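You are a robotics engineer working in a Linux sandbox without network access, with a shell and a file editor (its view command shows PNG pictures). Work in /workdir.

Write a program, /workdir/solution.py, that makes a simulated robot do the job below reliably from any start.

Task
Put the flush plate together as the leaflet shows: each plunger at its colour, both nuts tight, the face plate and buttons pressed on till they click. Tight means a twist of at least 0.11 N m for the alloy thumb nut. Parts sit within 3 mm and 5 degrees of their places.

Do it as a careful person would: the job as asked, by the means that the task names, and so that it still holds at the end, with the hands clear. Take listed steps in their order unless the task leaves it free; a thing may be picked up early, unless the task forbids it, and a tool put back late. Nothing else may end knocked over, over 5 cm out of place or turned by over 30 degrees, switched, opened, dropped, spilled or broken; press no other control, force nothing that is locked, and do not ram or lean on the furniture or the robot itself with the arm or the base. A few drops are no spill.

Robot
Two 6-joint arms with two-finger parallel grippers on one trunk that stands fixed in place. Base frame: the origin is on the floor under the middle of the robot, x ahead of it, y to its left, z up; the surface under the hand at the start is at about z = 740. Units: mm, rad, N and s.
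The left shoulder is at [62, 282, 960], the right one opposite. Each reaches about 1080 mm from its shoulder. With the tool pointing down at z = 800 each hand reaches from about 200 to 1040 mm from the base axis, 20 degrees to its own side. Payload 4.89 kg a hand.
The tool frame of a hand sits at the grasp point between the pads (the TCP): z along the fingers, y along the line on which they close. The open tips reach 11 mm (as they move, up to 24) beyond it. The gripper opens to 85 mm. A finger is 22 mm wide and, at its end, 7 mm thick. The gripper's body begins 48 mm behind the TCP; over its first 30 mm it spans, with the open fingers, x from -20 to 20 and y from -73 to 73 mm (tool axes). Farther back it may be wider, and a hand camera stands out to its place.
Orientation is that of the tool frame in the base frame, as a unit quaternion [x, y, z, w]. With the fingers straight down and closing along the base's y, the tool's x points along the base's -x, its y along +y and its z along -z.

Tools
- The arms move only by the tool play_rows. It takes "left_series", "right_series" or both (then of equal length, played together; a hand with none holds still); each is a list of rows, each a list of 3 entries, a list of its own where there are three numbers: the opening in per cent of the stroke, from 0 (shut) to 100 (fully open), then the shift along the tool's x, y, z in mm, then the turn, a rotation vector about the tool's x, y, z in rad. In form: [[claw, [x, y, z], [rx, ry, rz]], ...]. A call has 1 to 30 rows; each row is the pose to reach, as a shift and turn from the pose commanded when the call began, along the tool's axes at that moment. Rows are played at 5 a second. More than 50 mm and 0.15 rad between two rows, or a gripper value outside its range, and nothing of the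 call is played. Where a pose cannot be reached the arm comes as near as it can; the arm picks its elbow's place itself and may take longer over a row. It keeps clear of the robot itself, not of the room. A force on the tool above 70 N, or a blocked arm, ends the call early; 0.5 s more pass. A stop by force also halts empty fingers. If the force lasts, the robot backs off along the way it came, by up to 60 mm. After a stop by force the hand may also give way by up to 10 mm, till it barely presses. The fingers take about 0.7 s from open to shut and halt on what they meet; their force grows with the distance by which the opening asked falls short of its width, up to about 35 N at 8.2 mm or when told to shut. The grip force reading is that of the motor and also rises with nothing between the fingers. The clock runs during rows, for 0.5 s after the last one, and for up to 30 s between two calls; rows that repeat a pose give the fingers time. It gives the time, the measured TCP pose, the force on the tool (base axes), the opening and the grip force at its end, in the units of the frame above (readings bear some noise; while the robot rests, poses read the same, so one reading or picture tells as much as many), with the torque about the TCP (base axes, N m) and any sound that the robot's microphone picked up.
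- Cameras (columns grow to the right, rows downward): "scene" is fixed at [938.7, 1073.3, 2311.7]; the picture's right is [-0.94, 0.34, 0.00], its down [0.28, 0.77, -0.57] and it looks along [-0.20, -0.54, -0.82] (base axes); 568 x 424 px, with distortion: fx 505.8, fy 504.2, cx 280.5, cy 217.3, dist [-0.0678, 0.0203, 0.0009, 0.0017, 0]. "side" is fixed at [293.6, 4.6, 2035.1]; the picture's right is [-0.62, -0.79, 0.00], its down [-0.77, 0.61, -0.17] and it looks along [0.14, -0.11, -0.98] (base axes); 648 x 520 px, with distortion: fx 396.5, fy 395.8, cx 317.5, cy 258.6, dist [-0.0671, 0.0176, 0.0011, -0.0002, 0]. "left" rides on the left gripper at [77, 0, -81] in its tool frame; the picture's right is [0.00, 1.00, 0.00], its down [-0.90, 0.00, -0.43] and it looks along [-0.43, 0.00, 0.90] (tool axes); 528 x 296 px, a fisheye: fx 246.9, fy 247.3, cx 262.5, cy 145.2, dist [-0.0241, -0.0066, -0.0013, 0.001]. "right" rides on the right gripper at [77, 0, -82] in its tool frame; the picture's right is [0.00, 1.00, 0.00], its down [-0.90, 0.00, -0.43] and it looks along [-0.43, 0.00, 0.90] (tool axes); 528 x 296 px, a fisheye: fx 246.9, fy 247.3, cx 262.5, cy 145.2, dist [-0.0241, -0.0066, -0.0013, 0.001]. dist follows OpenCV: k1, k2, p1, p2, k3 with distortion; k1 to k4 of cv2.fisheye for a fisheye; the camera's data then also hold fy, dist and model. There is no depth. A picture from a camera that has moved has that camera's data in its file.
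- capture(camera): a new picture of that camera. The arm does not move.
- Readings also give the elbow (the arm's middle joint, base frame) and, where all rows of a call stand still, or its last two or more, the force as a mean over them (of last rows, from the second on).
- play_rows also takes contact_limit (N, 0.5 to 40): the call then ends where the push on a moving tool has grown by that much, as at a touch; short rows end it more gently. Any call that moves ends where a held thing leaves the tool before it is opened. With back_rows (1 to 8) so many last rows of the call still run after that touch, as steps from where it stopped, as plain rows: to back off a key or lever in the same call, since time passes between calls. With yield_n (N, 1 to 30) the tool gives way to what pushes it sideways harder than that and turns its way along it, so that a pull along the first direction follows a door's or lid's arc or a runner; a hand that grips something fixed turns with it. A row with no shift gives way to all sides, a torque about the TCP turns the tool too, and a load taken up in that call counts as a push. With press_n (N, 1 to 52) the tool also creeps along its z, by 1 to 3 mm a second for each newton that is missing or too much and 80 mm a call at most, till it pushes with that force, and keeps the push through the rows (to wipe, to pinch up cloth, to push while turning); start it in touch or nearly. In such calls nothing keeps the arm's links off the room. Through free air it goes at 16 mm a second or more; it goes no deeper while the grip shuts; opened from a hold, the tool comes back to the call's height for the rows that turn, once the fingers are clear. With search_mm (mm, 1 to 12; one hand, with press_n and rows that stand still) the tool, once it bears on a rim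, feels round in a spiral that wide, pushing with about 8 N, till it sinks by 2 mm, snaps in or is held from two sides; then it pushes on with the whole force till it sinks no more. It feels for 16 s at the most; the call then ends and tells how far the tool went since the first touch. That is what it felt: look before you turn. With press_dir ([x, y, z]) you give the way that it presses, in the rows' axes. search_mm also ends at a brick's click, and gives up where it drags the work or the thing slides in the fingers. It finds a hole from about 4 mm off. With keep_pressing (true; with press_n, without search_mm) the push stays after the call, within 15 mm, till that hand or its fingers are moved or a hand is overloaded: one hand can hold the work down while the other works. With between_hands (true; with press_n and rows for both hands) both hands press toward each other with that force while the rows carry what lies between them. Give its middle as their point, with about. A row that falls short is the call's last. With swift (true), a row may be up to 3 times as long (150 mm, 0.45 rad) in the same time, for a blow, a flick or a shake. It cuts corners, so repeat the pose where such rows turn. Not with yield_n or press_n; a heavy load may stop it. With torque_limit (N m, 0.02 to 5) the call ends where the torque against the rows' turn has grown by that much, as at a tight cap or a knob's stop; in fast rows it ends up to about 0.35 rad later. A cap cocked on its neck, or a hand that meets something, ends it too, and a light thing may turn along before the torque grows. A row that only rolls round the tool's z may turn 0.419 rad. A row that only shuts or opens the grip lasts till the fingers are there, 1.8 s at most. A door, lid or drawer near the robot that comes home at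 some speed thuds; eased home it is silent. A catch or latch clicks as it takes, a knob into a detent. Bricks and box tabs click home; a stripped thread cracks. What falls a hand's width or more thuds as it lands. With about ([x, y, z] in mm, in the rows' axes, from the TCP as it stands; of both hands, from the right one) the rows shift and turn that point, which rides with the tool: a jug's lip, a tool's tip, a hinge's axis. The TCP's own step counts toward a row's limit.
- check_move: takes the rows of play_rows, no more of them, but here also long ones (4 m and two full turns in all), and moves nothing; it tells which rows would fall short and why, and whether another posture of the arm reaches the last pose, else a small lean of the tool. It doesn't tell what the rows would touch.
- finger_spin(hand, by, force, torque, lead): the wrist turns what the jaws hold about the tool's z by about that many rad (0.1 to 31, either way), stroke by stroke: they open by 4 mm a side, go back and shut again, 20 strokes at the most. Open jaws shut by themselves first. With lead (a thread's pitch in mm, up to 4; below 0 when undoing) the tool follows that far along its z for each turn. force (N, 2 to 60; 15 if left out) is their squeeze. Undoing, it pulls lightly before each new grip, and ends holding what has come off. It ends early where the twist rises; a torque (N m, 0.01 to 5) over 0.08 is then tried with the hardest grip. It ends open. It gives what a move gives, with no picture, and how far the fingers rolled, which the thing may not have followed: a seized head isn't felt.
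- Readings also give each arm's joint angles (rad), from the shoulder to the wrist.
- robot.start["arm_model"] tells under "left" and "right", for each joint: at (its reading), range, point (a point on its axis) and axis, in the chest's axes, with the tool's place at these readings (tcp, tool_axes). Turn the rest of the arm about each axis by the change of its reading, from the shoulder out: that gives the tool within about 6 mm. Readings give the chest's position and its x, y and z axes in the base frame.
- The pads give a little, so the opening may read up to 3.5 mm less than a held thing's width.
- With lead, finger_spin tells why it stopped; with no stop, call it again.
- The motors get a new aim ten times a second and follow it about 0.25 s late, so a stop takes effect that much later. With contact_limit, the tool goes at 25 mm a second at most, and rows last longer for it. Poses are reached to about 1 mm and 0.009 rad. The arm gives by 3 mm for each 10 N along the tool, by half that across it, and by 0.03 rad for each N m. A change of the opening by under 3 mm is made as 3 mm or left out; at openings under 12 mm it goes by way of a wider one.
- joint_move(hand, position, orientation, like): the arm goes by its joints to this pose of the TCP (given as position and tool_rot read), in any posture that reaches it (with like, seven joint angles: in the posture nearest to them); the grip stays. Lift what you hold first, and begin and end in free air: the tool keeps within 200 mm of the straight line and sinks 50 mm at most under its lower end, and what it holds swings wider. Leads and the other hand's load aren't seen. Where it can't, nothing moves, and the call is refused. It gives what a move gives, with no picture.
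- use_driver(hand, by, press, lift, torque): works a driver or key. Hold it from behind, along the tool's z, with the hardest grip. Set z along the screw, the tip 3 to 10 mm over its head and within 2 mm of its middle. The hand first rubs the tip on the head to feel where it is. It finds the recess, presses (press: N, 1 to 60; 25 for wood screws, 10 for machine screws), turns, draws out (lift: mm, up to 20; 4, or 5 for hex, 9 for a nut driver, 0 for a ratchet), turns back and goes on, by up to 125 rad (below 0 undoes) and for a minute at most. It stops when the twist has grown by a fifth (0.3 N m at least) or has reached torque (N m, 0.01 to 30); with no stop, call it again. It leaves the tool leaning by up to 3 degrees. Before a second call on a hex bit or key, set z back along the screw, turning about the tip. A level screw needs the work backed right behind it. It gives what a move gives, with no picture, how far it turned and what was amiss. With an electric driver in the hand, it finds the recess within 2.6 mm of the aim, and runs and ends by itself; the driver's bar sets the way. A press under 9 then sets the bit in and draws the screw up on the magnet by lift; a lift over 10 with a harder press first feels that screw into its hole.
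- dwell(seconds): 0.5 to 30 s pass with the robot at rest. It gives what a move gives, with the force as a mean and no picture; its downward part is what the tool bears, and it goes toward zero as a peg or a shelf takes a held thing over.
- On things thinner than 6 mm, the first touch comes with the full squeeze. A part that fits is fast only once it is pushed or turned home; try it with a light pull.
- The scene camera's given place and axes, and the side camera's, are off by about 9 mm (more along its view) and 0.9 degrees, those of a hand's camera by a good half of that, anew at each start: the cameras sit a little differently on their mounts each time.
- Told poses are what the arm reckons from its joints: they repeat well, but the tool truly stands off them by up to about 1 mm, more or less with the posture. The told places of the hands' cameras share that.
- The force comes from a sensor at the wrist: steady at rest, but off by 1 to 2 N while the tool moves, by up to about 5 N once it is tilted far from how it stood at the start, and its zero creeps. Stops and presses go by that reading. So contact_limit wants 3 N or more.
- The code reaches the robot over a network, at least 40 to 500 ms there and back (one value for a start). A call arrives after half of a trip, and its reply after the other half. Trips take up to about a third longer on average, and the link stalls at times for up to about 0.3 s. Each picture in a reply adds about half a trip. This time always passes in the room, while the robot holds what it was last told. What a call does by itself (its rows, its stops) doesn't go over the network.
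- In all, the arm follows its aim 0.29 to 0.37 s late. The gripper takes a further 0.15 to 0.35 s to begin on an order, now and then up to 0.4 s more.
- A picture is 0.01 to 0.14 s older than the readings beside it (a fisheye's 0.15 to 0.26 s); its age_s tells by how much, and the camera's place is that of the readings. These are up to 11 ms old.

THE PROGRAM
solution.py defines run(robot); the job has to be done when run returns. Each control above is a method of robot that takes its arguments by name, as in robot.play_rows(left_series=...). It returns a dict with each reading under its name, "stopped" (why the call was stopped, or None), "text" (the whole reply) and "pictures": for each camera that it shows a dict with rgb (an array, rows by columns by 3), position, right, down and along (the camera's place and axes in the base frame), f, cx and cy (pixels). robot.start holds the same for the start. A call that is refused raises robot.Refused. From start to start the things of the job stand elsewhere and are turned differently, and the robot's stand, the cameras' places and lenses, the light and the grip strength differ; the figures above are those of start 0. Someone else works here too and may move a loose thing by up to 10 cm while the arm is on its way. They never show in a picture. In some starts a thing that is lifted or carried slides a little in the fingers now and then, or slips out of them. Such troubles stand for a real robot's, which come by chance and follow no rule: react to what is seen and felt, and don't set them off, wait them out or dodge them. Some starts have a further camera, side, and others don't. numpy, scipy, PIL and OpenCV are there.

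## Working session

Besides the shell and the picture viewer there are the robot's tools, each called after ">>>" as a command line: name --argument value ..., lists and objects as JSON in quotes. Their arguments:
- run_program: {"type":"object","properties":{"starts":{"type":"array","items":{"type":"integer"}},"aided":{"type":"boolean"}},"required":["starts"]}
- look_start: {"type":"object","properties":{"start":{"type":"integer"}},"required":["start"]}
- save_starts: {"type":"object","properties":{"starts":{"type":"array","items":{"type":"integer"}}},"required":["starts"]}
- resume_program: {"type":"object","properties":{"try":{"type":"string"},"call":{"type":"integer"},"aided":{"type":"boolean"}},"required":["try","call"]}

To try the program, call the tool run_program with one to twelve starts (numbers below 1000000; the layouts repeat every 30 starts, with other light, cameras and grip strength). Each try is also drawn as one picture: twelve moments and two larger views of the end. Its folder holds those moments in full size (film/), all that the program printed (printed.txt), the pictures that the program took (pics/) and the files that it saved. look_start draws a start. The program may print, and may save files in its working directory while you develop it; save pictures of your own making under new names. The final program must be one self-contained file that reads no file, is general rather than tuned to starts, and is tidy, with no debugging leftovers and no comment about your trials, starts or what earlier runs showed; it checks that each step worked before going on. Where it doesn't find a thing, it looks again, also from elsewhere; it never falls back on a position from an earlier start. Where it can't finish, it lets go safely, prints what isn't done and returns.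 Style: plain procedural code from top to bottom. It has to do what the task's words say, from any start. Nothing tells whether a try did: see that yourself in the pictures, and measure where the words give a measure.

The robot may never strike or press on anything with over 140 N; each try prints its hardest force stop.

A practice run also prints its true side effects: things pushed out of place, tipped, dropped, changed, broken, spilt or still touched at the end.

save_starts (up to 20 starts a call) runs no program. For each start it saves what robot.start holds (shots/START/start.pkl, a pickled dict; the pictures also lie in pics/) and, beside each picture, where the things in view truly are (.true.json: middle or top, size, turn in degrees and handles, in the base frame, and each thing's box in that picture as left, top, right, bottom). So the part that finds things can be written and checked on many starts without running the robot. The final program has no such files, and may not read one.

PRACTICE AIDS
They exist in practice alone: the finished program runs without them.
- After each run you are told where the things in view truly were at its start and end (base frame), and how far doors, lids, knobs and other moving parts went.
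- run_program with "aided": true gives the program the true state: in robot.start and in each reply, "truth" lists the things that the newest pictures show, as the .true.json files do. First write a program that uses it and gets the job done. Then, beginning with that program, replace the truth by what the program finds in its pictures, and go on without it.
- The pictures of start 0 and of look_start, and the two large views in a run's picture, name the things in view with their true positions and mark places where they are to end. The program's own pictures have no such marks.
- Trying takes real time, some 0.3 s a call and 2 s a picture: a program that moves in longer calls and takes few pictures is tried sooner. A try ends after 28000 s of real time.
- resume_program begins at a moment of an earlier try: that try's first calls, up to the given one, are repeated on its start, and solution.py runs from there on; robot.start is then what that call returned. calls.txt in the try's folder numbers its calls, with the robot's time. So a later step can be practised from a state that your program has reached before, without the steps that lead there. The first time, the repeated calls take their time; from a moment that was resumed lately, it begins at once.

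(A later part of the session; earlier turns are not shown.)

View /workdir/runs/034_start341/film.png

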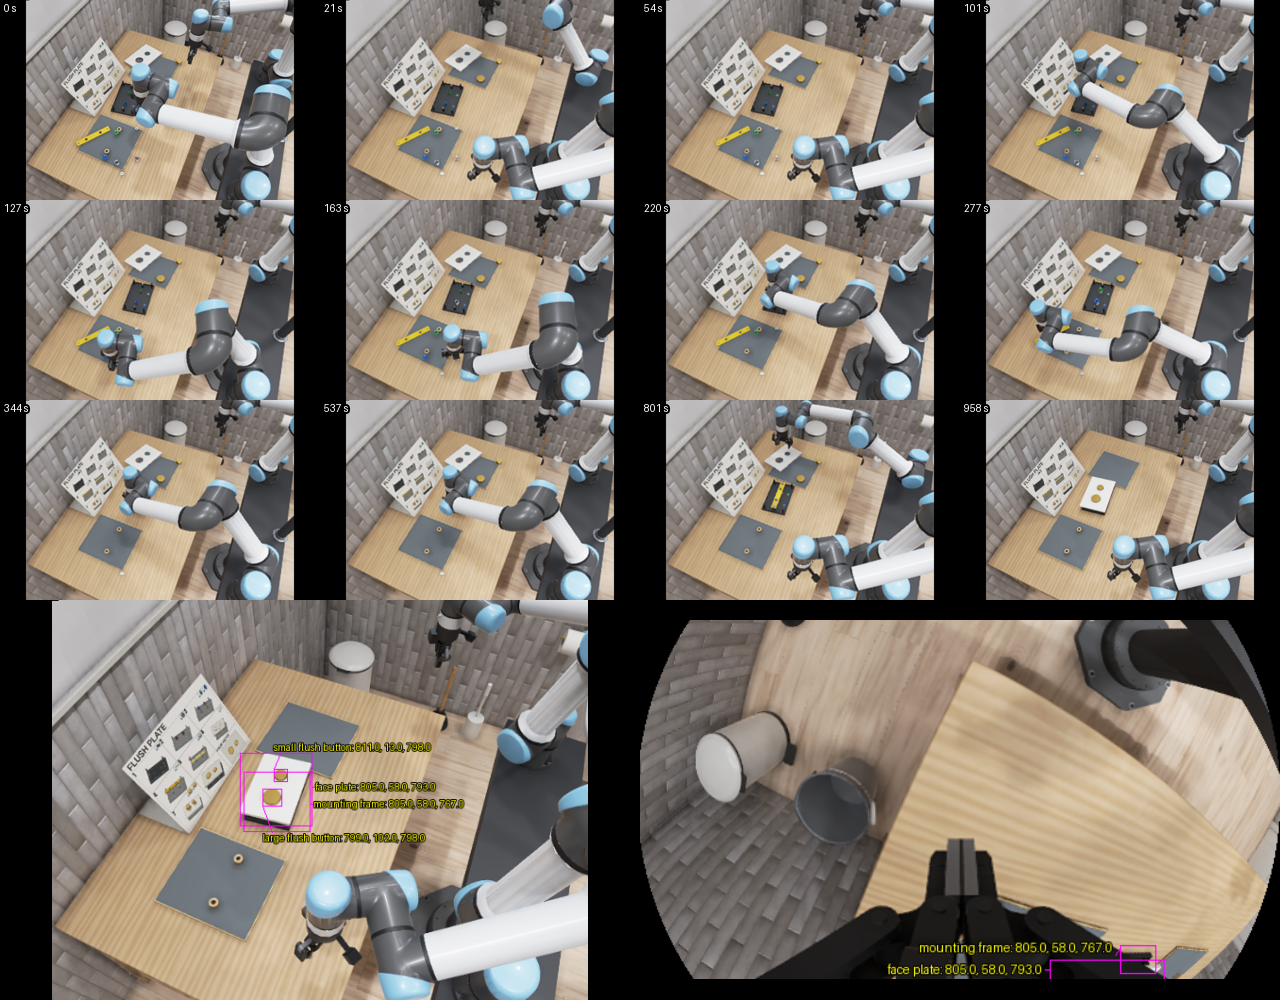

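```bash
cd /workdir && head -c 1200 runs/034_start341/calls.txt; echo; for d in runs/034_start3*; do echo "$d calls=$(wc -l < $d/calls.txt) printed=$(wc -c < $d/printed.txt) thud=$(grep -ci thud $d/calls.txt) left_tool=$(grep -ci -E 'leav|slip|left the' $d/calls.txt) last=$(tail -1 $d/calls.txt | cut -c1-60)"; done
```

```text
1 2.6 s play_rows
2 4.8 s play_rows
3 5.0 s capture
4 7.5 s play_rows
5 7.7 s capture
6 10.5 s play_rows
7 10.8 s capture
8 13.2 s play_rows
9 13.5 s capture
10 16.3 s play_rows
11 18.6 s play_rows
12 18.9 s capture
13 21.4 s play_rows
14 21.6 s capture
15 24.4 s play_rows
16 24.7 s capture
17 27.1 s play_rows
18 27.4 s capture
19 32.7 s play_rows
20 33.0 s capture
21 35.4 s play_rows
22 35.7 s capture
23 38.7 s play_rows
24 39.0 s capture
25 41.7 s play_rows
26 41.9 s capture
27 45.3 s play_rows
28 45.6 s capture
29 48.3 s play_rows
30 48.7 s capture
31 54.1 s play_rows
32 57.8 s play_rows
33 58.0 s capture
34 60.4 s play_rows
35 60.7 s capture
36 63.8 s play_rows
37 64.0 s capture
38 66.7 s play_rows
39 66.9 s capture
40 70.1 s play_rows
41 70.4 s capture
42 73.0 s play_rows
43 73.2 s capture
44 100.6 s play_rows
45 102.9 s play_rows
46 105.5 s play_rows
47 107.0 s play_rows
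48 110.5 s play_rows
49 112.1 s play_rows
50 113.6 s play_rows
51 115.5 s play_rows
52 115.8 s capture
53 118.2 s play_rows
54 120.2 s play_rows
55 120.4 s capture
56 124.0 s play_rows
57 124.3 s capture
58 126.7 s play_rows
59 126.9 s capture
60 129.3 s play_rows
61 129.6 s capture
62 136.1 s play_rows
63 13
runs/034_start336 calls=285 printed=0 thud=0 left_tool=0 last=285 904.7 s play_rows
runs/034_start337 calls=411 printed=0 thud=0 left_tool=0 last=411 1171.6 s play_rows
runs/034_start338 calls=316 printed=0 thud=0 left_tool=0 last=316 1026.8 s play_rows
runs/034_start339 calls=443 printed=0 thud=0 left_tool=0 last=443 1268.2 s play_rows
runs/034_start340 calls=318 printed=0 thud=0 left_tool=0 last=318 953.1 s play_rows
runs/034_start341 calls=302 printed=0 thud=0 left_tool=0 last=302 958.1 s play_rows
runs/034_start342 calls=368 printed=0 thud=0 left_tool=0 last=368 1057.7 s play_rows
runs/034_start343 calls=291 printed=0 thud=0 left_tool=0 last=291 898.2 s play_rows
runs/034_start344 calls=328 printed=0 thud=0 left_tool=0 last=328 989.8 s play_rows
runs/034_start345 calls=417 printed=0 thud=0 left_tool=0 last=417 1132.4 s play_rows
runs/034_start346 calls=357 printed=0 thud=0 left_tool=0 last=357 1097.7 s play_rows
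runs/034_start347 calls=285 printed=0 thud=0 left_tool=0 last=285 835.2 s play_rows
```

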